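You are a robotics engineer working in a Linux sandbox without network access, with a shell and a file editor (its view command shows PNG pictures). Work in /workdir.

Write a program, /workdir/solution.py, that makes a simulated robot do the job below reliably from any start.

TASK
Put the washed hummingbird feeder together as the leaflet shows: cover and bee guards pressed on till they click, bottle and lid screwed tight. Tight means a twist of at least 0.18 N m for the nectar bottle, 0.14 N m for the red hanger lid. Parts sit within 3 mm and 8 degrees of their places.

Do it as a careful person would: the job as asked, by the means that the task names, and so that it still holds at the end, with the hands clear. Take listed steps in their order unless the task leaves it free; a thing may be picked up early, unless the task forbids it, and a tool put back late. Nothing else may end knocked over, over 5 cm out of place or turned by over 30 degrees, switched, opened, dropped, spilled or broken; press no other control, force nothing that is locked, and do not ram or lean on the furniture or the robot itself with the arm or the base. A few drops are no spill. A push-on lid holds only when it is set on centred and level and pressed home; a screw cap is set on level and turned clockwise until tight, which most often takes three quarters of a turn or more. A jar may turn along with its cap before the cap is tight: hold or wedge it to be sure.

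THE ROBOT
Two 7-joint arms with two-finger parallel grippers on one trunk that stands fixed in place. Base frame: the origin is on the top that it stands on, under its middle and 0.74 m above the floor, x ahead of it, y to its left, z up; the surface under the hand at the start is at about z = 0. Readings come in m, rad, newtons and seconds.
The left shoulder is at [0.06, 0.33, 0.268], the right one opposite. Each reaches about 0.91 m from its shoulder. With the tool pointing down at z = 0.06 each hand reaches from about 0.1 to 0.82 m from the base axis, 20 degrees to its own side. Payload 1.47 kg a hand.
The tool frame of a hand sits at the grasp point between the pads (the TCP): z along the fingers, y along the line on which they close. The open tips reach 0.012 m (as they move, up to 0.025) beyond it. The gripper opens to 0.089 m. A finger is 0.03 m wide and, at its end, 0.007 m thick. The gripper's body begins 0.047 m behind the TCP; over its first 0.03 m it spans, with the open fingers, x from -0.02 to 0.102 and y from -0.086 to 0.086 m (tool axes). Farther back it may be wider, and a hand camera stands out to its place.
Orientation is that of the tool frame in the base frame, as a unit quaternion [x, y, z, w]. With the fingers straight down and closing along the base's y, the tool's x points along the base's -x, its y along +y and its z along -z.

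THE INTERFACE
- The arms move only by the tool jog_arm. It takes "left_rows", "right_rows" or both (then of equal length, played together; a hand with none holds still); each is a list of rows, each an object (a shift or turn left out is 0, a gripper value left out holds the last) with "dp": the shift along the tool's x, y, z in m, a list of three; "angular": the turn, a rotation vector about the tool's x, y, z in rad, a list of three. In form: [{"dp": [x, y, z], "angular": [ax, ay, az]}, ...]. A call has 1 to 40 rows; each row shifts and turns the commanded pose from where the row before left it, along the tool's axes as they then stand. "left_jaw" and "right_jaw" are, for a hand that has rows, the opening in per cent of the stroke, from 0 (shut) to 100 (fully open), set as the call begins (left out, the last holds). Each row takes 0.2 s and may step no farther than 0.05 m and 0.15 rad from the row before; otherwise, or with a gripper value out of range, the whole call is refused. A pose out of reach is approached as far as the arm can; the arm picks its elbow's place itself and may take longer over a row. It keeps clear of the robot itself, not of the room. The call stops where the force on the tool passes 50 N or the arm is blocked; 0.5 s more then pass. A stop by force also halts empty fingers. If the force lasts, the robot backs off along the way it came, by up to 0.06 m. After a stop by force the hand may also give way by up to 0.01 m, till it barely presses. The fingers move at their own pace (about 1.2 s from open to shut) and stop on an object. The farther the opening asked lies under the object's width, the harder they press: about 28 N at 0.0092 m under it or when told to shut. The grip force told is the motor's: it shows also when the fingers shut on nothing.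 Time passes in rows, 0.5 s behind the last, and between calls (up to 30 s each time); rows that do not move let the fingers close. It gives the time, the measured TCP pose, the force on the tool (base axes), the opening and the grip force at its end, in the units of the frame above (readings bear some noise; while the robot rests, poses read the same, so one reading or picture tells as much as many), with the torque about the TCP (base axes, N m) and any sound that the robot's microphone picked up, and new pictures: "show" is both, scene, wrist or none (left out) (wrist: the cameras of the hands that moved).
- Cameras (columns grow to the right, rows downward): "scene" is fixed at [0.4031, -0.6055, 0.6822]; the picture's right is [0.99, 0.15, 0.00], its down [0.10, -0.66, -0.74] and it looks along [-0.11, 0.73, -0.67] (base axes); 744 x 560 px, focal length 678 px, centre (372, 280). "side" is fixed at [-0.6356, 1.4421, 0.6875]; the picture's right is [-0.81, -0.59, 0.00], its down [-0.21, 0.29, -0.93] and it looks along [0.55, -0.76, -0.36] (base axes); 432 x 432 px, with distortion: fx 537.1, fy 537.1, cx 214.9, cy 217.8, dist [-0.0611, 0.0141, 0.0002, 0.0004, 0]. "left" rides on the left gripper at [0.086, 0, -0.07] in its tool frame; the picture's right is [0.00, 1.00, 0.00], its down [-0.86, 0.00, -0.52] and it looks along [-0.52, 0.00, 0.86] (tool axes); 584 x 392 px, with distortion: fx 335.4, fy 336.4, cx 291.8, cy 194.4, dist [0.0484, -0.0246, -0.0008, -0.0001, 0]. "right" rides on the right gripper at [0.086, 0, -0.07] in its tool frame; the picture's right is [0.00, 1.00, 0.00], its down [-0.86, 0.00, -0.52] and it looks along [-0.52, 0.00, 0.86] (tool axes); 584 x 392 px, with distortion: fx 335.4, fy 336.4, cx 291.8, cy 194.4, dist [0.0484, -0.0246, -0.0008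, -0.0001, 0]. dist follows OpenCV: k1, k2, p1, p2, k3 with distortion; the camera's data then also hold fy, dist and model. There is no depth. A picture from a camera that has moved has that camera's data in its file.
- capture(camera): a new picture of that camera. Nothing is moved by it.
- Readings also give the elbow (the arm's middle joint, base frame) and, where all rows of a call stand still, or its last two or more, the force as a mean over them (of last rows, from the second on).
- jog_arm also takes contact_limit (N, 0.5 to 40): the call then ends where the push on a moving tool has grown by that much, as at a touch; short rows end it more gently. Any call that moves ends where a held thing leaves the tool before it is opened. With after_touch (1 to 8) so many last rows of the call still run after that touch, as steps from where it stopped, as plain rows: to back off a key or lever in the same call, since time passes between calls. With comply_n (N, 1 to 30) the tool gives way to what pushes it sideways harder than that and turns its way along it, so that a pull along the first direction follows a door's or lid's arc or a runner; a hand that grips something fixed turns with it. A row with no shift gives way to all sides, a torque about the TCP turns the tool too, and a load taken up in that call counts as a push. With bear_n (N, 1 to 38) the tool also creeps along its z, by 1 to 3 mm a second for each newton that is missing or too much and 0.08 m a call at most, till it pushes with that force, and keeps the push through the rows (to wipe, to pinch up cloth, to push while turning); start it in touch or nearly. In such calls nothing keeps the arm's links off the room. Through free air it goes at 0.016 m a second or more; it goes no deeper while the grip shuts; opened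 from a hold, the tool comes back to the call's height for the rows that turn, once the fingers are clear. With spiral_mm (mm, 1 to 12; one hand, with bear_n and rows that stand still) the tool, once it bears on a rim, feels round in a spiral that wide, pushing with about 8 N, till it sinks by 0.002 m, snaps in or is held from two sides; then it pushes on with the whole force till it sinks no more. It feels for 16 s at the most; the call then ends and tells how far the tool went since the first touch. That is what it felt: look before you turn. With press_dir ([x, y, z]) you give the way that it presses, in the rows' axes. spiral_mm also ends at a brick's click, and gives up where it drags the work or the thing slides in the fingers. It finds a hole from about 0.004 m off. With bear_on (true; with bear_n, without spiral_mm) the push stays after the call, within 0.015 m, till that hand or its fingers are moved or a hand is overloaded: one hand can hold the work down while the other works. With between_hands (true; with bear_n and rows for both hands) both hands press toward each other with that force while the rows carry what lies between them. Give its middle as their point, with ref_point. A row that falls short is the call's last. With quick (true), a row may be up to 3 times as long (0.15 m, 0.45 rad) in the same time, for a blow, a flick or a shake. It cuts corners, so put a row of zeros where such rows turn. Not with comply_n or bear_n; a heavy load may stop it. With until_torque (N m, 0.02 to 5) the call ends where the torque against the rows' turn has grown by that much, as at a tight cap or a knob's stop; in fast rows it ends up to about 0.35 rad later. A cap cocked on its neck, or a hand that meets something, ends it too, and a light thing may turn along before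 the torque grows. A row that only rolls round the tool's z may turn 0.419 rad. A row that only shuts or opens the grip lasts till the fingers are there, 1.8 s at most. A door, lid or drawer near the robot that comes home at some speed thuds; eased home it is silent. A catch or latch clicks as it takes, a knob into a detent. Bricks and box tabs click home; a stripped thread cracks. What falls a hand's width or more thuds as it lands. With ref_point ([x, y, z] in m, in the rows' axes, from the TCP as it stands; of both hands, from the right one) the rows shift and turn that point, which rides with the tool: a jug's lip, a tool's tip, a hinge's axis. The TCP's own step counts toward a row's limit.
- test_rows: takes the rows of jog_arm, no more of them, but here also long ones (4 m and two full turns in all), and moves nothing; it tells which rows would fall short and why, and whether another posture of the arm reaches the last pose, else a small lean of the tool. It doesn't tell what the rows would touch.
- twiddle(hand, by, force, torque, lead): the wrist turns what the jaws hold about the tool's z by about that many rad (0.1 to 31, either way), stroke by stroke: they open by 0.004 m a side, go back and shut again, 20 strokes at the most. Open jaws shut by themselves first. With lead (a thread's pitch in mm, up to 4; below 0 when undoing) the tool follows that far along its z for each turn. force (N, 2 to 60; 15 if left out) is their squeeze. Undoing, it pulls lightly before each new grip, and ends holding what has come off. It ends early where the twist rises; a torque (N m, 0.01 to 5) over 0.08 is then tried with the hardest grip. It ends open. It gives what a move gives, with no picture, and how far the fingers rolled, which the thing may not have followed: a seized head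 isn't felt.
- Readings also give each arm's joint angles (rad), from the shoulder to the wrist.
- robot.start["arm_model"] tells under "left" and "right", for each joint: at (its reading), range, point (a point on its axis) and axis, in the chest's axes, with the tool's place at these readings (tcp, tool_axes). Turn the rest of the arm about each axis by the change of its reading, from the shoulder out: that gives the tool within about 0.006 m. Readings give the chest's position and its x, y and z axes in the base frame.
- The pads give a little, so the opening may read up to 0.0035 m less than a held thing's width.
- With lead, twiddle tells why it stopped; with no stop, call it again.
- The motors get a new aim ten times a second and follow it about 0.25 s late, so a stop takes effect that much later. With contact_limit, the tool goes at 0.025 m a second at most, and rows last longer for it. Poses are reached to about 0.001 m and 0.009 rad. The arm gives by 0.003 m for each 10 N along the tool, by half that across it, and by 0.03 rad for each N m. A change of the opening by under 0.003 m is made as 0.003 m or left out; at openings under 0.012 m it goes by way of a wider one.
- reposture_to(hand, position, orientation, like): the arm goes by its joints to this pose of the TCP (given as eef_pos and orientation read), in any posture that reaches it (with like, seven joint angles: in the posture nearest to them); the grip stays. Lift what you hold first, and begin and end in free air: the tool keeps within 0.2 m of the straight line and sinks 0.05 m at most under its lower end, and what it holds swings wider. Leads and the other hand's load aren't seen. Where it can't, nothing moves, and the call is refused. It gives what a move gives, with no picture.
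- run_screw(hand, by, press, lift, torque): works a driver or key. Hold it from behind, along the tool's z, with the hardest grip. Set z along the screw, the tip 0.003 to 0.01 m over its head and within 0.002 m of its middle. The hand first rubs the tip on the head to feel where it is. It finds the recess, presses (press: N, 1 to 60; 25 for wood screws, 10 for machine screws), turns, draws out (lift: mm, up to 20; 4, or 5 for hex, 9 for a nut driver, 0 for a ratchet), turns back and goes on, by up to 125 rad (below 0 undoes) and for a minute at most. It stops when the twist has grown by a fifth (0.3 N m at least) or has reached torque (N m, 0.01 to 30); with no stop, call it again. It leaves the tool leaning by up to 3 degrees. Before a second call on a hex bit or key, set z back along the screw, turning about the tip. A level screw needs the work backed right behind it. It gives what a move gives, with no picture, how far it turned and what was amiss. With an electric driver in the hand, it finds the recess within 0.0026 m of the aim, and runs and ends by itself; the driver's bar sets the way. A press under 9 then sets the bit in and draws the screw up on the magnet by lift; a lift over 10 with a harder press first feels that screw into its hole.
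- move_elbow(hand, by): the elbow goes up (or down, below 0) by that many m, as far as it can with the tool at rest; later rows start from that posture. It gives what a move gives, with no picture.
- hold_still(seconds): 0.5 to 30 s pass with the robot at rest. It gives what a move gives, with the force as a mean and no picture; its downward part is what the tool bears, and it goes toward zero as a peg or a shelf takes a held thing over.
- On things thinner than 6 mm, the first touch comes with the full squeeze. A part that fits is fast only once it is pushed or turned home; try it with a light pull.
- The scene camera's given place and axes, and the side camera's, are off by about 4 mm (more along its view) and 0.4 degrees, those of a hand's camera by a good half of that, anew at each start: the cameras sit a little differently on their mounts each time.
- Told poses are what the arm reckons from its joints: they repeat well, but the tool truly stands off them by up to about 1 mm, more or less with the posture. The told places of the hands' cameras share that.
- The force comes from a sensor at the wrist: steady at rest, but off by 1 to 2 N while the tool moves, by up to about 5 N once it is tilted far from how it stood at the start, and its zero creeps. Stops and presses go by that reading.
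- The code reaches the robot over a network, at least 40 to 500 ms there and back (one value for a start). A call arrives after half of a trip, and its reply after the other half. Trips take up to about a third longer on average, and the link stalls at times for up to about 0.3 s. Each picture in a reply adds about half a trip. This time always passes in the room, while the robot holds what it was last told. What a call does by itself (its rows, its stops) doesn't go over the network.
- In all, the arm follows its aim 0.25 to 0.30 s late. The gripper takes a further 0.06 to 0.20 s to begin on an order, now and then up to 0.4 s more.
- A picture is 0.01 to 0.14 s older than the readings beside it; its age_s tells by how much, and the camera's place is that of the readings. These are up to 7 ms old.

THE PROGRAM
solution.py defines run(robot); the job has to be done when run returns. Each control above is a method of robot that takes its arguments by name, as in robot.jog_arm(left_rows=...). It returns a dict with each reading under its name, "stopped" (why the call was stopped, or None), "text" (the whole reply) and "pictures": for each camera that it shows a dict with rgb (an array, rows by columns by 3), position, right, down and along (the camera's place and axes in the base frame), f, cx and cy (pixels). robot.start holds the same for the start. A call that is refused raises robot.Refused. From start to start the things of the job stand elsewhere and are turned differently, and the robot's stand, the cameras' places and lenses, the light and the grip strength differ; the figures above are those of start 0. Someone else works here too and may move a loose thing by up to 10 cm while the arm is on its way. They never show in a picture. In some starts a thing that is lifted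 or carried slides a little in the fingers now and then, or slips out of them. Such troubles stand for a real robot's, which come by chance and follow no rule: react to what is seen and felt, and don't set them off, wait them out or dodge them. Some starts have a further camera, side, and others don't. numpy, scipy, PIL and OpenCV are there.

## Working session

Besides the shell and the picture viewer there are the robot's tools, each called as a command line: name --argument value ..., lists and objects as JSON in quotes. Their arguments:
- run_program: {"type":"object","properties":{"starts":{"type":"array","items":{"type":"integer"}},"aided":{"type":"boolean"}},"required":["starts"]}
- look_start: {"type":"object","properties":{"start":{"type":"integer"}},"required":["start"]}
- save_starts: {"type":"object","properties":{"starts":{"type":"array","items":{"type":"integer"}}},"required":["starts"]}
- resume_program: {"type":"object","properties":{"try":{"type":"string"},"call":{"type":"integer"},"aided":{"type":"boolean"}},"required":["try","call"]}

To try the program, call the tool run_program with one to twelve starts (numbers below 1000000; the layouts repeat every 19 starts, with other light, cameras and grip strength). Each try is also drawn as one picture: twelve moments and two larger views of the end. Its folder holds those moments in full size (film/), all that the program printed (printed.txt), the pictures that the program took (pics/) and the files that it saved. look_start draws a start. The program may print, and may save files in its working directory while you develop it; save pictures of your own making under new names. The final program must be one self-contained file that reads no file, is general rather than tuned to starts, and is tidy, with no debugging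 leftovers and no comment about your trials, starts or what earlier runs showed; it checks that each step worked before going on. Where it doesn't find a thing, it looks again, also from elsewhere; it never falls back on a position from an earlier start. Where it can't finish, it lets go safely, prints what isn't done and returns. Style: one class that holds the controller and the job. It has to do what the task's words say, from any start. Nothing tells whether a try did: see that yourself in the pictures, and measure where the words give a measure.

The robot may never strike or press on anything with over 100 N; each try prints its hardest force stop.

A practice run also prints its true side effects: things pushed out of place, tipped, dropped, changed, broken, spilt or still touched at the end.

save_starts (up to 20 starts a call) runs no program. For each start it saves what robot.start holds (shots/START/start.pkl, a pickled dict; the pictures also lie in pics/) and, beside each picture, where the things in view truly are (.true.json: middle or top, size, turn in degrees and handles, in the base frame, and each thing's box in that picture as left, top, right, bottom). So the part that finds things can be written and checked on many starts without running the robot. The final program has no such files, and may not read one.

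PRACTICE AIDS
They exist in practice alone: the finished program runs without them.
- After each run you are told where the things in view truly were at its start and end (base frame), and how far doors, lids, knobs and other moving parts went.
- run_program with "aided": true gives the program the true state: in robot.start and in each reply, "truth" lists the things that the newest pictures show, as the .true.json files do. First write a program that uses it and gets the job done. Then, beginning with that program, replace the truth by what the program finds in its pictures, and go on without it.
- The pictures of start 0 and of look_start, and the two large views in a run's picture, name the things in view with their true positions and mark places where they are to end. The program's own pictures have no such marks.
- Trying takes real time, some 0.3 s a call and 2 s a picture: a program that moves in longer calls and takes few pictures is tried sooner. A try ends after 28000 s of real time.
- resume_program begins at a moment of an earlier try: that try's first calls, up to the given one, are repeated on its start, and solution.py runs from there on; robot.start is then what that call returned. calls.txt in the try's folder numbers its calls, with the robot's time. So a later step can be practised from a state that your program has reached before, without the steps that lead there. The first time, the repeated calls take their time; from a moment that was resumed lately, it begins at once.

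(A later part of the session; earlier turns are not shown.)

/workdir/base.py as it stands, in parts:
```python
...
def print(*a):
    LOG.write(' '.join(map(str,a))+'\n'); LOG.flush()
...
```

run_program --starts '[800,801,802,803,804,805,806,807,808,809,810,811]'

```text
start 800: the program ran to its end; ended at 917 s after 541 calls; force stops 0; side effects: none; picture: runs/064_start800/film.png
truly, at the start (base frame, m): nectar basin middle [0.421, 0.306, 0.015], turned -14.0 degrees; green perch ring middle [0.195, 0.51, 0.006], turned 58.0 degrees; white feeder flower middle [0.371, 0.546, 0.006], turned 93.0 degrees; white feeder flower middle [0.425, 0.499, 0.006], turned 132.0 degrees; white feeder flower middle [0.449, 0.437, 0.006], turned -66.0 degrees; white feeder flower middle [0.209, 0.126, 0.006], turned -45.0 degrees; black seal ring middle [0.278, 0.026, 0.003], turned 8.0 degrees; red basin cover middle [0.394, 0.01, 0.016], turned 88.0 degrees; yellow bee guard middle [0.242, 0.204, 0.007], turned -93.0 degrees; yellow bee guard middle [0.422, 0.183, 0.007], turned -85.0 degrees; yellow bee guard middle [0.286, 0.151, 0.007], turned 90.0 degrees; yellow bee guard middle [0.506, 0.159, 0.007], turned -10.0 degrees; nectar bottle middle [0.294, -0.184, 0.028], turned 101.0 degrees; red hanger lid middle [0.184, -0.131, 0.018], turned -136.0 degrees; leaflet middle [0.697, 0.301, 0.133], turned -90.0 degrees
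truly, at the end (base frame, m): nectar basin middle [0.463, 0.307, 0.015], turned -21.0 degrees; green perch ring middle [0.463, 0.308, 0.01], turned 49.0 degrees; white feeder flower middle [0.422, 0.303, 0.04], turned 6.0 degrees; white feeder flower middle [0.459, 0.349, 0.04], turned -156.0 degrees; white feeder flower middle [0.504, 0.312, 0.04], turned -30.0 degrees; white feeder flower middle [0.467, 0.267, 0.04], turned 24.0 degrees; black seal ring middle [0.464, 0.307, 0.037], turned -54.0 degrees; red basin cover middle [0.463, 0.307, 0.038], turned 51.0 degrees; yellow bee guard middle [0.467, 0.267, 0.053], turned -104.0 degrees; yellow bee guard middle [0.504, 0.312, 0.053], turned -180.0 degrees; yellow bee guard middle [0.422, 0.303, 0.053], turned -9.0 degrees; yellow bee guard middle [0.459, 0.348, 0.053], turned -109.0 degrees; nectar bottle middle [0.463, 0.307, 0.096], turned 26.0 degrees; red hanger lid middle [0.463, 0.307, 0.16], turned -144.0 degrees
The feeder is put together.

start 801: the program ran to its end; ended at 1097 s after 516 calls; force stops 0; side effects: none; picture: runs/064_start801/film.png
truly, at the start (base frame, m): nectar basin middle [0.431, 0.287, 0.015], turned 86.0 degrees; green perch ring middle [0.27, 0.513, 0.006], turned 36.0 degrees; white feeder flower middle [0.519, 0.517, 0.006], turned 127.0 degrees; white feeder flower middle [0.48, 0.172, 0.006], turned -147.0 degrees; white feeder flower middle [0.451, 0.582, 0.006], turned -87.0 degrees; white feeder flower middle [0.319, 0.258, 0.006], turned 36.0 degrees; black seal ring middle [0.181, -0.021, 0.003], turned 117.0 degrees; red basin cover middle [0.34, 0.058, 0.016], turned -169.0 degrees; yellow bee guard middle [0.573, 0.359, 0.007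], turned -121.0 degrees; yellow bee guard middle [0.418, 0.428, 0.007], turned 22.0 degrees; yellow bee guard middle [0.229, 0.174, 0.007], turned 148.0 degrees; yellow bee guard middle [0.187, -0.165, 0.007], turned -117.0 degrees; nectar bottle middle [0.522, 0.018, 0.028], turned -108.0 degrees; red hanger lid middle [0.358, -0.137, 0.018], turned -118.0 degrees; leaflet middle [0.723, 0.318, 0.133], turned -88.0 degrees
truly, at the end (base frame, m): nectar basin middle [0.477, 0.28, 0.015], turned 80.0 degrees; green perch ring middle [0.476, 0.281, 0.01], turned 30.0 degrees; white feeder flower middle [0.437, 0.291, 0.04], turned -159.0 degrees; white feeder flower middle [0.487, 0.32, 0.04], turned -176.0 degrees; white feeder flower middle [0.466, 0.241, 0.04], turned -177.0 degrees; white feeder flower middle [0.516, 0.27, 0.04], turned 22.0 degrees; black seal ring middle [0.478, 0.281, 0.037], turned 144.0 degrees; red basin cover middle [0.477, 0.28, 0.038], turned -150.0 degrees; yellow bee guard middle [0.487, 0.32, 0.053], turned -166.0 degrees; yellow bee guard middle [0.516, 0.27, 0.053], turned 97.0 degrees; yellow bee guard middle [0.437, 0.291, 0.053], turned -137.0 degrees; yellow bee guard middle [0.466, 0.241, 0.053], turned -42.0 degrees; nectar bottle middle [0.477, 0.28, 0.096], turned -143.0 degrees; red hanger lid middle [0.477, 0.28, 0.16], turned -116.0 degrees
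Setback in placing perch 1 of 1: the perch has moved
Setback in placing perch 1 of 1: the perch is no longer where it was
The feeder is put together.

start 802: the program ran to its end; ended at 1035 s after 589 calls; force stops 0; side effects: none; picture: runs/064_start802/film.png
truly, at the start (base frame, m): nectar basin middle [0.596, -0.001, 0.015], turned 108.0 degrees; green perch ring middle [0.314, -0.174, 0.006], turned -141.0 degrees; white feeder flower middle [0.545, 0.134, 0.006], turned 114.0 degrees; white feeder flower middle [0.405, 0.099, 0.006], turned 175.0 degrees; white feeder flower middle [0.161, 0.039, 0.006], turned -53.0 degrees; white feeder flower middle [0.45, 0.016, 0.006], turned -84.0 degrees; black seal ring middle [0.691, 0.12, 0.003], turned 23.0 degrees; red basin cover middle [0.82, -0.113, 0.016], turned 114.0 degrees; yellow bee guard middle [0.72, 0.061, 0.007], turned 23.0 degrees; yellow bee guard middle [0.701, 0.196, 0.007], turned 1.0 degrees; yellow bee guard middle [0.507, 0.229, 0.007], turned 10.0 degrees; yellow bee guard middle [0.488, 0.188, 0.007], turned 65.0 degrees; nectar bottle middle [0.787, -0.275, 0.028], turned 31.0 degrees; red hanger lid middle [0.861, 0.08, 0.018], turned -97.0 degrees; leaflet middle [0.508, 0.378, 0.133], turned -2.0 degrees
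truly, at the end (base frame, m): nectar basin middle [0.619, -0.009, 0.015], turned 98.0 degrees; green perch ring middle [0.619, -0.008, 0.01], turned -153.0 degrees; white feeder flower middle [0.633, 0.03, 0.04], turned 71.0 degrees; white feeder flower middle [0.581, 0.005, 0.04], turned -127.0 degrees; white feeder flower middle [0.606, -0.048, 0.04], turned -145.0 degrees; white feeder flower middle [0.658, -0.022, 0.04], turned -127.0 degrees; black seal ring middle [0.619, -0.008, 0.037], turned 46.0 degrees; red basin cover middle [0.619, -0.009, 0.038], turned 116.0 degrees; yellow bee guard middle [0.658, -0.022, 0.053], turned 96.0 degrees; yellow bee guard middle [0.58, 0.004, 0.053], turned 72.0 degrees; yellow bee guard middle [0.606, -0.048, 0.053], turned 79.0 degrees; yellow bee guard middle [0.633, 0.03, 0.053], turned -29.0 degrees; nectar bottle middle [0.619, -0.009, 0.096], turned 92.0 degrees; red hanger lid middle [0.619, -0.009, 0.16], turned -102.0 degrees; leaflet middle [0.508, 0.378, 0.133], turned -2.0 degrees
The feeder is put together.

start 803: the program ran to its end; ended at 1056 s after 546 calls; force stops 0; side effects: none; picture: runs/064_start803/film.png
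truly, at the start (base frame, m): nectar basin middle [0.344, 0.062, 0.015], turned 15.0 degrees; green perch ring middle [0.291, 0.26, 0.006], turned -78.0 degrees; white feeder flower middle [0.435, 0.485, 0.006], turned 21.0 degrees; white feeder flower middle [0.476, -0.05, 0.006], turned 33.0 degrees; white feeder flower middle [0.565, 0.153, 0.006], turned 150.0 degrees; white feeder flower middle [0.562, -0.126, 0.006], turned 32.0 degrees; black seal ring middle [0.235, -0.192, 0.003], turned 6.0 degrees; red basin cover middle [0.376, -0.101, 0.016], turned -89.0 degrees; yellow bee guard middle [0.377, -0.235, 0.007], turned -51.0 degrees; yellow bee guard middle [0.492, 0.207, 0.007], turned 87.0 degrees; yellow bee guard middle [0.273, -0.332, 0.007], turned -17.0 degrees; yellow bee guard middle [0.465, -0.001, 0.007], turned -160.0 degrees; nectar bottle middle [0.064, -0.145, 0.028], turned 75.0 degrees; red hanger lid middle [0.443, -0.229, 0.018], turned -32.0 degrees; leaflet middle [0.712, 0.108, 0.133], turned -92.0 degrees
truly, at the end (base frame, m): nectar basin middle [0.376, 0.046, 0.015], turned 5.0 degrees; green perch ring middle [0.375, 0.046, 0.01], turned -85.0 degrees; white feeder flower middle [0.349, 0.015, 0.04], turned -58.0 degrees; white feeder flower middle [0.407, 0.02, 0.04], turned 104.0 degrees; white feeder flower middle [0.402, 0.078, 0.04], turned 50.0 degrees; white feeder flower middle [0.344, 0.073, 0.04], turned 104.0 degrees; black seal ring middle [0.376, 0.047, 0.037], turned -43.0 degrees; red basin cover middle [0.376, 0.046, 0.038], turned -85.0 degrees; yellow bee guard middle [0.344, 0.073, 0.053], turned -75.0 degrees; yellow bee guard middle [0.402, 0.078, 0.053], turned -11.0 degrees; yellow bee guard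 middle [0.35, 0.015, 0.053], turned -73.0 degrees; yellow bee guard middle [0.407, 0.02, 0.053], turned 101.0 degrees; nectar bottle middle [0.376, 0.046, 0.096], turned -96.0 degrees; red hanger lid middle [0.376, 0.046, 0.16], turned -36.0 degrees
The feeder is put together.

start 804: the program ran to its end; ended at 1080 s after 615 calls; force stops 0; side effects: none; picture: runs/064_start804/film.png
truly, at the start (base frame, m): nectar basin middle [0.451, -0.034, 0.015], turned -156.0 degrees; green perch ring middle [0.187, -0.122, 0.006], turned -85.0 degrees; white feeder flower middle [0.207, 0.168, 0.006], turned 86.0 degrees; white feeder flower middle [0.321, 0.092, 0.006], turned 152.0 degrees; white feeder flower middle [0.231, 0.04, 0.006], turned -23.0 degrees; white feeder flower middle [0.434, 0.22, 0.006], turned -106.0 degrees; black seal ring middle [0.812, -0.108, 0.003], turned -50.0 degrees; red basin cover middle [0.705, 0.154, 0.016], turned 125.0 degrees; yellow bee guard middle [0.486, 0.161, 0.007], turned -124.0 degrees; yellow bee guard middle [0.436, 0.123, 0.007], turned 158.0 degrees; yellow bee guard middle [0.862, -0.001, 0.007], turned 171.0 degrees; yellow bee guard middle [0.732, 0.026, 0.007], turned 129.0 degrees; nectar bottle middle [0.621, -0.066, 0.028], turned -10.0 degrees; red hanger lid middle [0.611, -0.245, 0.018], turned 167.0 degrees; leaflet middle [0.505, 0.374, 0.133], turned 0.0 degrees
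truly, at the end (base frame, m): nectar basin middle [0.483, -0.03, 0.015], turned -168.0 degrees; green perch ring middle [0.484, -0.03, 0.01], turned -96.0 degrees; white feeder flower middle [0.452, -0.056, 0.04], turned 112.0 degrees; white feeder flower middle [0.509, -0.062, 0.04], turned 166.0 degrees; white feeder flower middle [0.515, -0.004, 0.04], turned 41.0 degrees; white feeder flower middle [0.457, 0.001, 0.04], turned 165.0 degrees; black seal ring middle [0.483, -0.03, 0.037], turned -141.0 degrees; red basin cover middle [0.483, -0.03, 0.038], turned 85.0 degrees; yellow bee guard middle [0.515, -0.004, 0.053], turned -54.0 degrees; yellow bee guard middle [0.51, -0.061, 0.053], turned 124.0 degrees; yellow bee guard middle [0.457, 0.002, 0.053], turned 132.0 degrees; yellow bee guard middle [0.452, -0.056, 0.053], turned -124.0 degrees; nectar bottle middle [0.483, -0.03, 0.096], turned -45.0 degrees; red hanger lid middle [0.483, -0.03, 0.16], turned 161.0 degrees
Setback in placing guard 3 of 4: the guard slipped out of the left hand
The feeder is put together.

start 805: the program ran to its end; ended at 1086 s after 570 calls; force stops 0; side effects: none; picture: runs/064_start805/film.png
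truly, at the start (base frame, m): nectar basin middle [0.295, -0.093, 0.015], turned 129.0 degrees; green perch ring middle [0.22, 0.143, 0.006], turned -158.0 degrees; white feeder flower middle [0.509, 0.096, 0.006], turned -161.0 degrees; white feeder flower middle [0.434, 0.15, 0.006], turned 137.0 degrees; white feeder flower middle [0.55, -0.008, 0.006], turned -43.0 degrees; white feeder flower middle [0.225, -0.221, 0.006], turned 93.0 degrees; black seal ring middle [0.325, -0.543, 0.003], turned 83.0 degrees; red basin cover middle [0.469, -0.253, 0.016], turned -81.0 degrees; yellow bee guard middle [0.543, -0.359, 0.007], turned 38.0 degrees; yellow bee guard middle [0.316, -0.214, 0.007], turned -11.0 degrees; yellow bee guard middle [0.57, -0.133, 0.007], turned -172.0 degrees; yellow bee guard middle [0.495, -0.506, 0.007], turned 161.0 degrees; nectar bottle middle [0.444, -0.043, 0.028], turned -78.0 degrees; red hanger lid middle [0.314, -0.4, 0.018], turned 116.0 degrees; leaflet middle [0.721, -0.12, 0.133], turned -86.0 degrees
truly, at the end (base frame, m): nectar basin middle [0.329, -0.068, 0.015], turned 122.0 degrees; green perch ring middle [0.329, -0.07, 0.01], turned -166.0 degrees; white feeder flower middle [0.308, -0.104, 0.04], turned -86.0 degrees; white feeder flower middle [0.294, -0.048, 0.04], turned 41.0 degrees; white feeder flower middle [0.351, -0.034, 0.04], turned -121.0 degrees; white feeder flower middle [0.364, -0.09, 0.04], turned 78.0 degrees; black seal ring middle [0.329, -0.068, 0.037], turned 24.0 degrees; red basin cover middle [0.329, -0.068, 0.038], turned -76.0 degrees; yellow bee guard middle [0.294, -0.047, 0.053], turned -37.0 degrees; yellow bee guard middle [0.364, -0.09, 0.053], turned 60.0 degrees; yellow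 bee guard middle [0.35, -0.033, 0.053], turned 130.0 degrees; yellow bee guard middle [0.308, -0.103, 0.053], turned 53.0 degrees; nectar bottle middle [0.329, -0.068, 0.096], turned -117.0 degrees; red hanger lid middle [0.329, -0.068, 0.16], turned 107.0 degrees
Setback in placing perch 1 of 1: the perch has moved
Setback in placing perch 1 of 1: the perch does not go into its place
The feeder is put together.

start 806: the program ran to its end; ended at 1060 s after 533 calls; force stops 0; side effects: none; picture: runs/064_start806/film.png
truly, at the start (base frame, m): nectar basin middle [0.36, 0.25, 0.015], turned -90.0 degrees; green perch ring middle [0.2, 0.485, 0.006], turned -100.0 degrees; white feeder flower middle [0.416, 0.361, 0.006], turned 168.0 degrees; white feeder flower middle [0.449, 0.552, 0.006], turned 27.0 degrees; white feeder flower middle [0.252, 0.289, 0.006], turned -174.0 degrees; white feeder flower middle [0.402, 0.473, 0.006], turned -70.0 degrees; black seal ring middle [0.297, -0.094, 0.003], turned 36.0 degrees; red basin cover middle [0.316, 0.09, 0.016], turned -119.0 degrees; yellow bee guard middle [0.473, 0.302, 0.007], turned -84.0 degrees; yellow bee guard middle [0.522, 0.034, 0.007], turned 37.0 degrees; yellow bee guard middle [0.131, 0.091, 0.007], turned 93.0 degrees; yellow bee guard middle [0.496, 0.249, 0.007], turned 145.0 degrees; nectar bottle middle [0.404, -0.112, 0.028], turned 168.0 degrees; red hanger lid middle [0.144, -0.022, 0.018], turned -30.0 degrees; leaflet middle [0.692, 0.203, 0.133], turned -92.0 degrees
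truly, at the end (base frame, m): nectar basin middle [0.399, 0.236, 0.015], turned -91.0 degrees; green perch ring middle [0.398, 0.236, 0.01], turned -99.0 degrees; white feeder flower middle [0.432, 0.259, 0.04], turned 144.0 degrees; white feeder flower middle [0.422, 0.202, 0.04], turned -55.0 degrees; white feeder flower middle [0.375, 0.269, 0.04], turned 124.0 degrees; white feeder flower middle [0.365, 0.212, 0.04], turned -1.0 degrees; black seal ring middle [0.398, 0.236, 0.037], turned -26.0 degrees; red basin cover middle [0.399, 0.236, 0.038], turned -100.0 degrees; yellow bee guard middle [0.432, 0.26, 0.053], turned -168.0 degrees; yellow bee guard middle [0.365, 0.212, 0.053], turned 109.0 degrees; yellow bee guard middle [0.422, 0.203, 0.053], turned 127.0 degrees; yellow bee guard middle [0.375, 0.269, 0.053], turned -136.0 degrees; nectar bottle middle [0.399, 0.236, 0.096], turned 32.0 degrees; red hanger lid middle [0.399, 0.236, 0.16], turned -29.0 degrees
Setback in placing flower 2 of 4: the flower is no longer where it was
The feeder is put together.

start 807: the program ran to its end; ended at 921 s after 536 calls; force stops 0; side effects: none; picture: runs/064_start807/film.png
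truly, at the start (base frame, m): nectar basin middle [0.476, 0.024, 0.015], turned 8.0 degrees; green perch ring middle [0.26, -0.086, 0.006], turned -70.0 degrees; white feeder flower middle [0.333, 0.08, 0.006], turned -174.0 degrees; white feeder flower middle [0.18, 0.059, 0.006], turned -81.0 degrees; white feeder flower middle [0.269, 0.08, 0.006], turned -59.0 degrees; white feeder flower middle [0.263, 0.139, 0.006], turned 164.0 degrees; black seal ring middle [0.648, -0.084, 0.003], turned -9.0 degrees; red basin cover middle [0.508, -0.148, 0.016], turned -83.0 degrees; yellow bee guard middle [0.462, 0.161, 0.007], turned -77.0 degrees; yellow bee guard middle [0.233, 0.192, 0.007], turned -30.0 degrees; yellow bee guard middle [0.709, 0.217, 0.007], turned -179.0 degrees; yellow bee guard middle [0.823, 0.105, 0.007], turned 164.0 degrees; nectar bottle middle [0.661, -0.217, 0.028], turned -133.0 degrees; red hanger lid middle [0.651, 0.057, 0.018], turned 49.0 degrees; leaflet middle [0.474, 0.35, 0.133], turned 0.0 degrees
truly, at the end (base frame, m): nectar basin middle [0.509, 0.021, 0.015], turned 2.0 degrees; green perch ring middle [0.508, 0.022, 0.01], turned -75.0 degrees; white feeder flower middle [0.544, 0.0, 0.04], turned -138.0 degrees; white feeder flower middle [0.488, -0.014, 0.04], turned -13.0 degrees; white feeder flower middle [0.529, 0.056, 0.04], turned -120.0 degrees; white feeder flower middle [0.473, 0.042, 0.04], turned 78.0 degrees; black seal ring middle [0.509, 0.021, 0.037], turned -37.0 degrees; red basin cover middle [0.509, 0.021, 0.038], turned -75.0 degrees; yellow bee guard middle [0.544, 0.0, 0.053], turned 1.0 degrees; yellow bee guard middle [0.529, 0.056, 0.053], turned 14.0 degrees; yellow bee guard middle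 [0.473, 0.042, 0.053], turned 137.0 degrees; yellow bee guard middle [0.488, -0.014, 0.053], turned -122.0 degrees; nectar bottle middle [0.509, 0.021, 0.096], turned -44.0 degrees; red hanger lid middle [0.509, 0.021, 0.16], turned 46.0 degrees; leaflet middle [0.474, 0.35, 0.133], turned 0.0 degrees
The feeder is put together.

start 808: the program ran to its end; ended at 1057 s after 583 calls; force stops 0; side effects: none; picture: runs/064_start808/film.png
truly, at the start (base frame, m): nectar basin middle [0.351, 0.26, 0.015], turned -92.0 degrees; green perch ring middle [0.272, 0.451, 0.006], turned -166.0 degrees; white feeder flower middle [0.427, 0.614, 0.006], turned -41.0 degrees; white feeder flower middle [0.552, 0.498, 0.006], turned 70.0 degrees; white feeder flower middle [0.514, 0.048, 0.006], turned 27.0 degrees; white feeder flower middle [0.491, 0.606, 0.006], turned 170.0 degrees; black seal ring middle [0.453, 0.225, 0.003], turned 8.0 degrees; red basin cover middle [0.195, 0.116, 0.016], turned 81.0 degrees; yellow bee guard middle [0.477, 0.323, 0.007], turned 104.0 degrees; yellow bee guard middle [0.556, 0.205, 0.007], turned -136.0 degrees; yellow bee guard middle [0.346, 0.078, 0.007], turned -76.0 degrees; yellow bee guard middle [0.299, -0.122, 0.007], turned 71.0 degrees; nectar bottle middle [0.494, -0.066, 0.028], turned 122.0 degrees; red hanger lid middle [0.382, 0.141, 0.018], turned 110.0 degrees; leaflet middle [0.718, 0.233, 0.133], turned -86.0 degrees
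truly, at the end (base frame, m): nectar basin middle [0.305, -0.006, 0.015], turned -97.0 degrees; green perch ring middle [0.305, -0.007, 0.01], turned -169.0 degrees; white feeder flower middle [0.271, 0.017, 0.04], turned 38.0 degrees; white feeder flower middle [0.328, 0.027, 0.04], turned 128.0 degrees; white feeder flower middle [0.338, -0.03, 0.04], turned -35.0 degrees; white feeder flower middle [0.282, -0.04, 0.04], turned -125.0 degrees; black seal ring middle [0.305, -0.007, 0.037], turned -31.0 degrees; red basin cover middle [0.305, -0.006, 0.038], turned 11.0 degrees; yellow bee guard middle [0.282, -0.04, 0.053], turned 11.0 degrees; yellow bee guard middle [0.271, 0.017, 0.053], turned 129.0 degrees; yellow bee guard middle [0.339, -0.03, 0.053], turned -170.0 degrees; yellow bee guard middle [0.328, 0.027, 0.053], turned -23.0 degrees; nectar bottle middle [0.305, -0.006, 0.096], turned 98.0 degrees; red hanger lid middle [0.305, -0.006, 0.16], turned 109.0 degrees
The feeder is put together.

start 809: the program ran to its end; ended at 1256 s after 633 calls; force stops 0; side effects: none; picture: runs/064_start809/film.png
truly, at the start (base frame, m): nectar basin middle [0.237, 0.156, 0.015], turned 47.0 degrees; green perch ring middle [0.334, 0.407, 0.006], turned -2.0 degrees; white feeder flower middle [0.508, 0.419, 0.006], turned -103.0 degrees; white feeder flower middle [0.415, 0.106, 0.006], turned -26.0 degrees; white feeder flower middle [0.459, 0.309, 0.006], turned -72.0 degrees; white feeder flower middle [0.521, 0.336, 0.006], turned 124.0 degrees; black seal ring middle [0.382, -0.167, 0.003], turned 34.0 degrees; red basin cover middle [0.272, -0.055, 0.016], turned -172.0 degrees; yellow bee guard middle [0.521, 0.139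, 0.007], turned -148.0 degrees; yellow bee guard middle [0.477, 0.155, 0.007], turned -24.0 degrees; yellow bee guard middle [0.484, -0.012, 0.007], turned -136.0 degrees; yellow bee guard middle [0.147, -0.052, 0.007], turned 163.0 degrees; nectar bottle middle [0.227, -0.204, 0.028], turned -126.0 degrees; red hanger lid middle [0.496, -0.107, 0.018], turned -142.0 degrees; leaflet middle [0.669, 0.204, 0.133], turned -93.0 degrees
truly, at the end (base frame, m): nectar basin middle [0.248, 0.186, 0.015], turned 35.0 degrees; green perch ring middle [0.248, 0.186, 0.01], turned -13.0 degrees; white feeder flower middle [0.213, 0.165, 0.04], turned -149.0 degrees; white feeder flower middle [0.27, 0.151, 0.04], turned 13.0 degrees; white feeder flower middle [0.283, 0.207, 0.04], turned -6.0 degrees; white feeder flower middle [0.227, 0.221, 0.04], turned 121.0 degrees; black seal ring middle [0.249, 0.186, 0.037], turned -86.0 degrees; red basin cover middle [0.248, 0.186, 0.038], turned 166.0 degrees; yellow bee guard middle [0.227, 0.221, 0.053], turned -88.0 degrees; yellow bee guard middle [0.284, 0.207, 0.053], turned -130.0 degrees; yellow bee guard middle [0.213, 0.165, 0.053], turned 112.0 degrees; yellow bee guard middle [0.27, 0.151, 0.053], turned 58.0 degrees; nectar bottle middle [0.248, 0.186, 0.096], turned -105.0 degrees; red hanger lid middle [0.248, 0.186, 0.16], turned -150.0 degrees
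Setback in placing flower 1 of 4: the flower has moved
Setback in placing flower 1 of 4: the flower is no longer where it was
Setback in placing flower 2 of 4: the flower has slid in the fingers
The feeder is put together.

start 810: the program ran to its end; ended at 1151 s after 625 calls; force stops 0; side effects: none; picture: runs/064_start810/film.png
truly, at the start (base frame, m): nectar basin middle [0.387, 0.323, 0.015], turned -172.0 degrees; green perch ring middle [0.14, 0.492, 0.006], turned 78.0 degrees; white feeder flower middle [0.439, 0.517, 0.006], turned 22.0 degrees; white feeder flower middle [0.394, 0.574, 0.006], turned 121.0 degrees; white feeder flower middle [0.461, 0.462, 0.006], turned -167.0 degrees; white feeder flower middle [0.338, 0.208, 0.006], turned -151.0 degrees; black seal ring middle [0.082, -0.046, 0.003], turned 142.0 degrees; red basin cover middle [0.272, 0.074, 0.016], turned -106.0 degrees; yellow bee guard middle [0.291, 0.305, 0.007], turned 122.0 degrees; yellow bee guard middle [0.204, 0.235, 0.007], turned 59.0 degrees; yellow bee guard middle [0.487, 0.287, 0.007], turned -120.0 degrees; yellow bee guard middle [0.45, 0.05, 0.007], turned 177.0 degrees; nectar bottle middle [0.463, -0.066, 0.028], turned -135.0 degrees; red hanger lid middle [0.218, -0.173, 0.018], turned -148.0 degrees; leaflet middle [0.653, 0.289, 0.133], turned -97.0 degrees
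truly, at the end (base frame, m): nectar basin middle [0.437, 0.368, 0.015], turned -178.0 degrees; green perch ring middle [0.436, 0.368, 0.01], turned 70.0 degrees; white feeder flower middle [0.422, 0.406, 0.04], turned -68.0 degrees; white feeder flower middle [0.453, 0.33, 0.04], turned -176.0 degrees; white feeder flower middle [0.475, 0.383, 0.04], turned 166.0 degrees; white feeder flower middle [0.399, 0.353, 0.04], turned -85.0 degrees; black seal ring middle [0.438, 0.368, 0.037], turned 165.0 degrees; red basin cover middle [0.437, 0.368, 0.038], turned -113.0 degrees; yellow bee guard middle [0.421, 0.406, 0.053], turned 24.0 degrees; yellow bee guard middle [0.399, 0.353, 0.053], turned 81.0 degrees; yellow bee guard middle [0.475, 0.384, 0.053], turned -53.0 degrees; yellow bee guard middle [0.452, 0.33, 0.053], turned 78.0 degrees; nectar bottle middle [0.437, 0.368, 0.096], turned -3.0 degrees; red hanger lid middle [0.437, 0.368, 0.16], turned -153.0 degrees; red cartridge middle [0.4, -0.875, 0.032], turned -90.0 degrees
Setback in placing flower 1 of 4: the flower has slid in the fingers
The feeder is put together.

start 811: the program ran to its end; ended at 1225 s after 650 calls; force stops 0; side effects: none; picture: runs/064_start811/film.png
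truly, at the start (base frame, m): nectar basin middle [0.477, 0.044, 0.015], turned -93.0 degrees; green perch ring middle [0.221, -0.13, 0.006], turned -144.0 degrees; white feeder flower middle [0.104, 0.157, 0.006], turned -171.0 degrees; white feeder flower middle [0.229, 0.138, 0.006], turned -63.0 degrees; white feeder flower middle [0.404, -0.07, 0.006], turned 38.0 degrees; white feeder flower middle [0.21, 0.214, 0.006], turned -180.0 degrees; black seal ring middle [0.751, -0.011, 0.003], turned -76.0 degrees; red basin cover middle [0.637, 0.002, 0.016], turned 11.0 degrees; yellow bee guard middle [0.835, 0.117, 0.007], turned 45.0 degrees; yellow bee guard middle [0.515, -0.157, 0.007], turned -18.0 degrees; yellow bee guard middle [0.836, 0.016, 0.007], turned -130.0 degrees; yellow bee guard middle [0.693, 0.141, 0.007], turned -61.0 degrees; nectar bottle middle [0.559, -0.218, 0.028], turned -5.0 degrees; red hanger lid middle [0.699, -0.19, 0.018], turned -34.0 degrees; leaflet middle [0.519, 0.335, 0.133], turned -4.0 degrees
truly, at the end (base frame, m): nectar basin middle [0.509, 0.062, 0.015], turned -101.0 degrees; green perch ring middle [0.509, 0.062, 0.01], turned -152.0 degrees; white feeder flower middle [0.499, 0.022, 0.04], turned -104.0 degrees; white feeder flower middle [0.518, 0.102, 0.04], turned 4.0 degrees; white feeder flower middle [0.548, 0.053, 0.04], turned -14.0 degrees; white feeder flower middle [0.469, 0.072, 0.04], turned 164.0 degrees; black seal ring middle [0.509, 0.062, 0.037], turned -61.0 degrees; red basin cover middle [0.509, 0.062, 0.038], turned 31.0 degrees; yellow bee guard middle [0.499, 0.022, 0.053], turned 116.0 degrees; yellow bee guard middle [0.549, 0.052, 0.053], turned 57.0 degrees; yellow bee guard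 middle [0.469, 0.072, 0.053], turned -116.0 degrees; yellow bee guard middle [0.519, 0.102, 0.053], turned -112.0 degrees; nectar bottle middle [0.509, 0.062, 0.096], turned -56.0 degrees; red hanger lid middle [0.509, 0.062, 0.16], turned -38.0 degrees; leaflet middle [0.519, 0.335, 0.133], turned -4.0 degrees
Setback in placing cover 1 of 1: the cover does not go into its place
Setback in placing cover 1 of 1: the cover slipped out of the left hand
Setback in placing flower 3 of 4: the flower has slid in the fingers
The feeder is put together.
```

View /workdir/runs/064_start811/film.png

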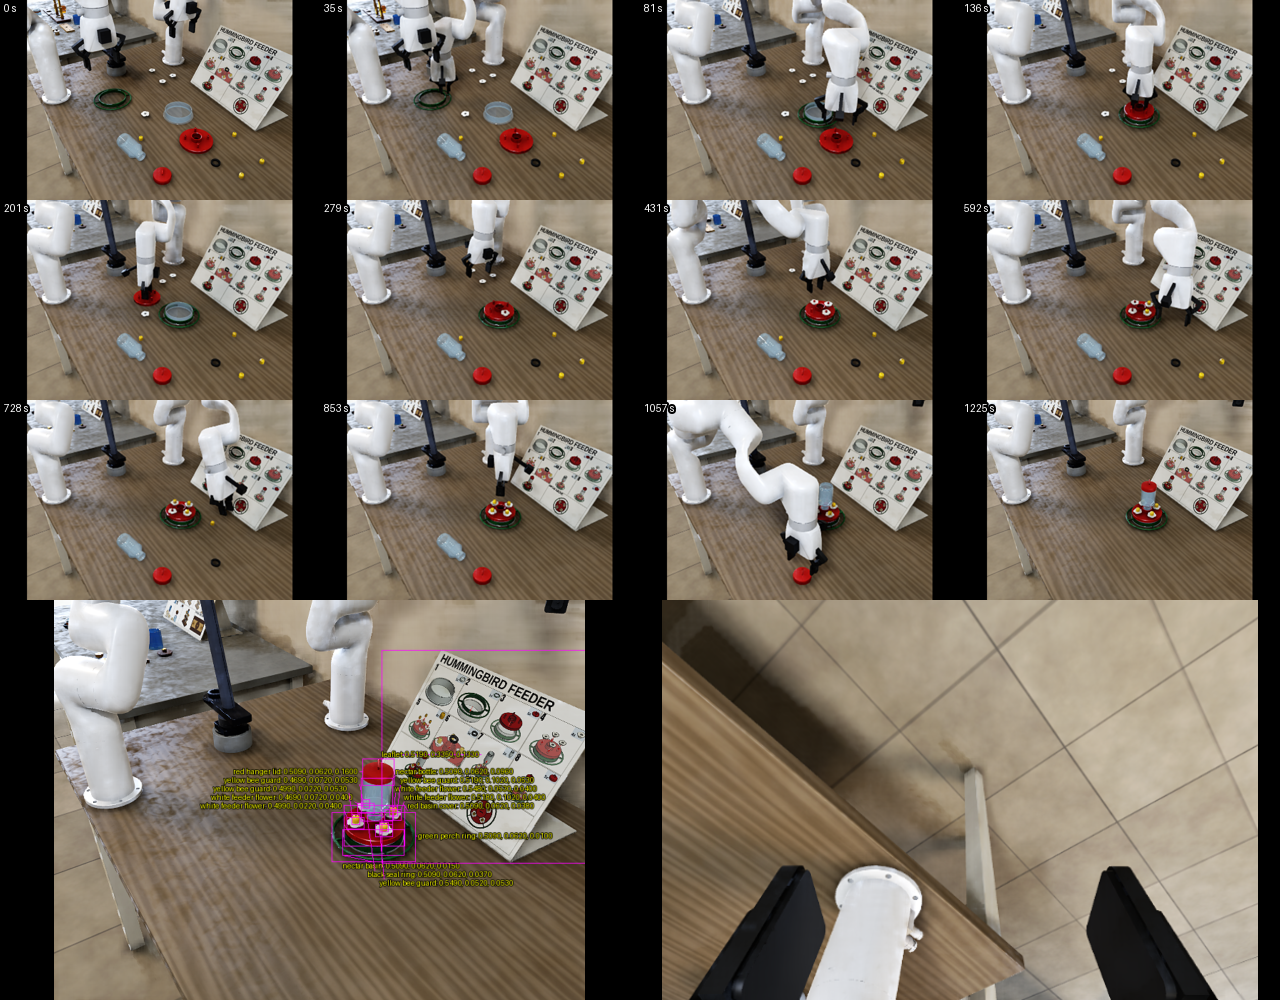

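```bash
cd /workdir; python3 - <<'E'
perch={800:49,801:30,802:-153,803:-85,804:-96,805:-166,806:-99,807:-75,808:-169,809:-13,810:70,811:-152}
cover={800:51,801:-150,802:116,803:-85,804:85,805:-76,806:-100,807:-75,808:11,809:166,810:-113,811:31}
print({k:(cover[k]-perch[k]+45)%90-45 for k in perch})
E
cmp solution.py final_064.py && echo same
```

```text
{800: 2, 801: 0, 802: -1, 803: 0, 804: 1, 805: 0, 806: -1, 807: 0, 808: 0, 809: -1, 810: -3, 811: 3}
same
```

```bash
cd /workdir && cmp solution.py final_064.py && echo same && python3 -m py_compile solution.py && wc -l solution.py && grep -nE "truth|open\(|pickle|imwrite|\.save\(" solution.py; grep -nE "^class |^def " solution.py
```

```text
same
2031 solution.py
28:def other_hand(hand):
32:def turn(vector):
37:def turn_between(first, second):
42:def heading(yaw, tilt=0.0):
47:def level(angle):
52:def azimuth(vector):
56:def wrapped(angle, period=2 * np.pi):
60:def apart(first, second):
65:def placed(pose, points):
69:def chained(first, second):
73:def inverse(pose):
77:def raised(pose, by, way=UP):
81:def stood_off(tool, by):
86:def is_close(first, second, distance, angle):
91:def rings(*profile, about=(0, 0), points=48):
100:def grid(xs, ys, zs):
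104:def on_sheet(spots):
109:def middle(pose, kind):
114:def bulk_points(kind):
120:def tipped(yaw, tilt):
125:def resting(kind, spot, rotation):
131:def settled(kind, pose):
139:def is_toppled(kind, pose):
143:def is_leaning(kind, pose):
148:def grip_for(kind, pose, purpose):
154:def tip_depth(gap):
299:class Setback(Exception):
307:class FeederJob:
2030:def run(robot):
```

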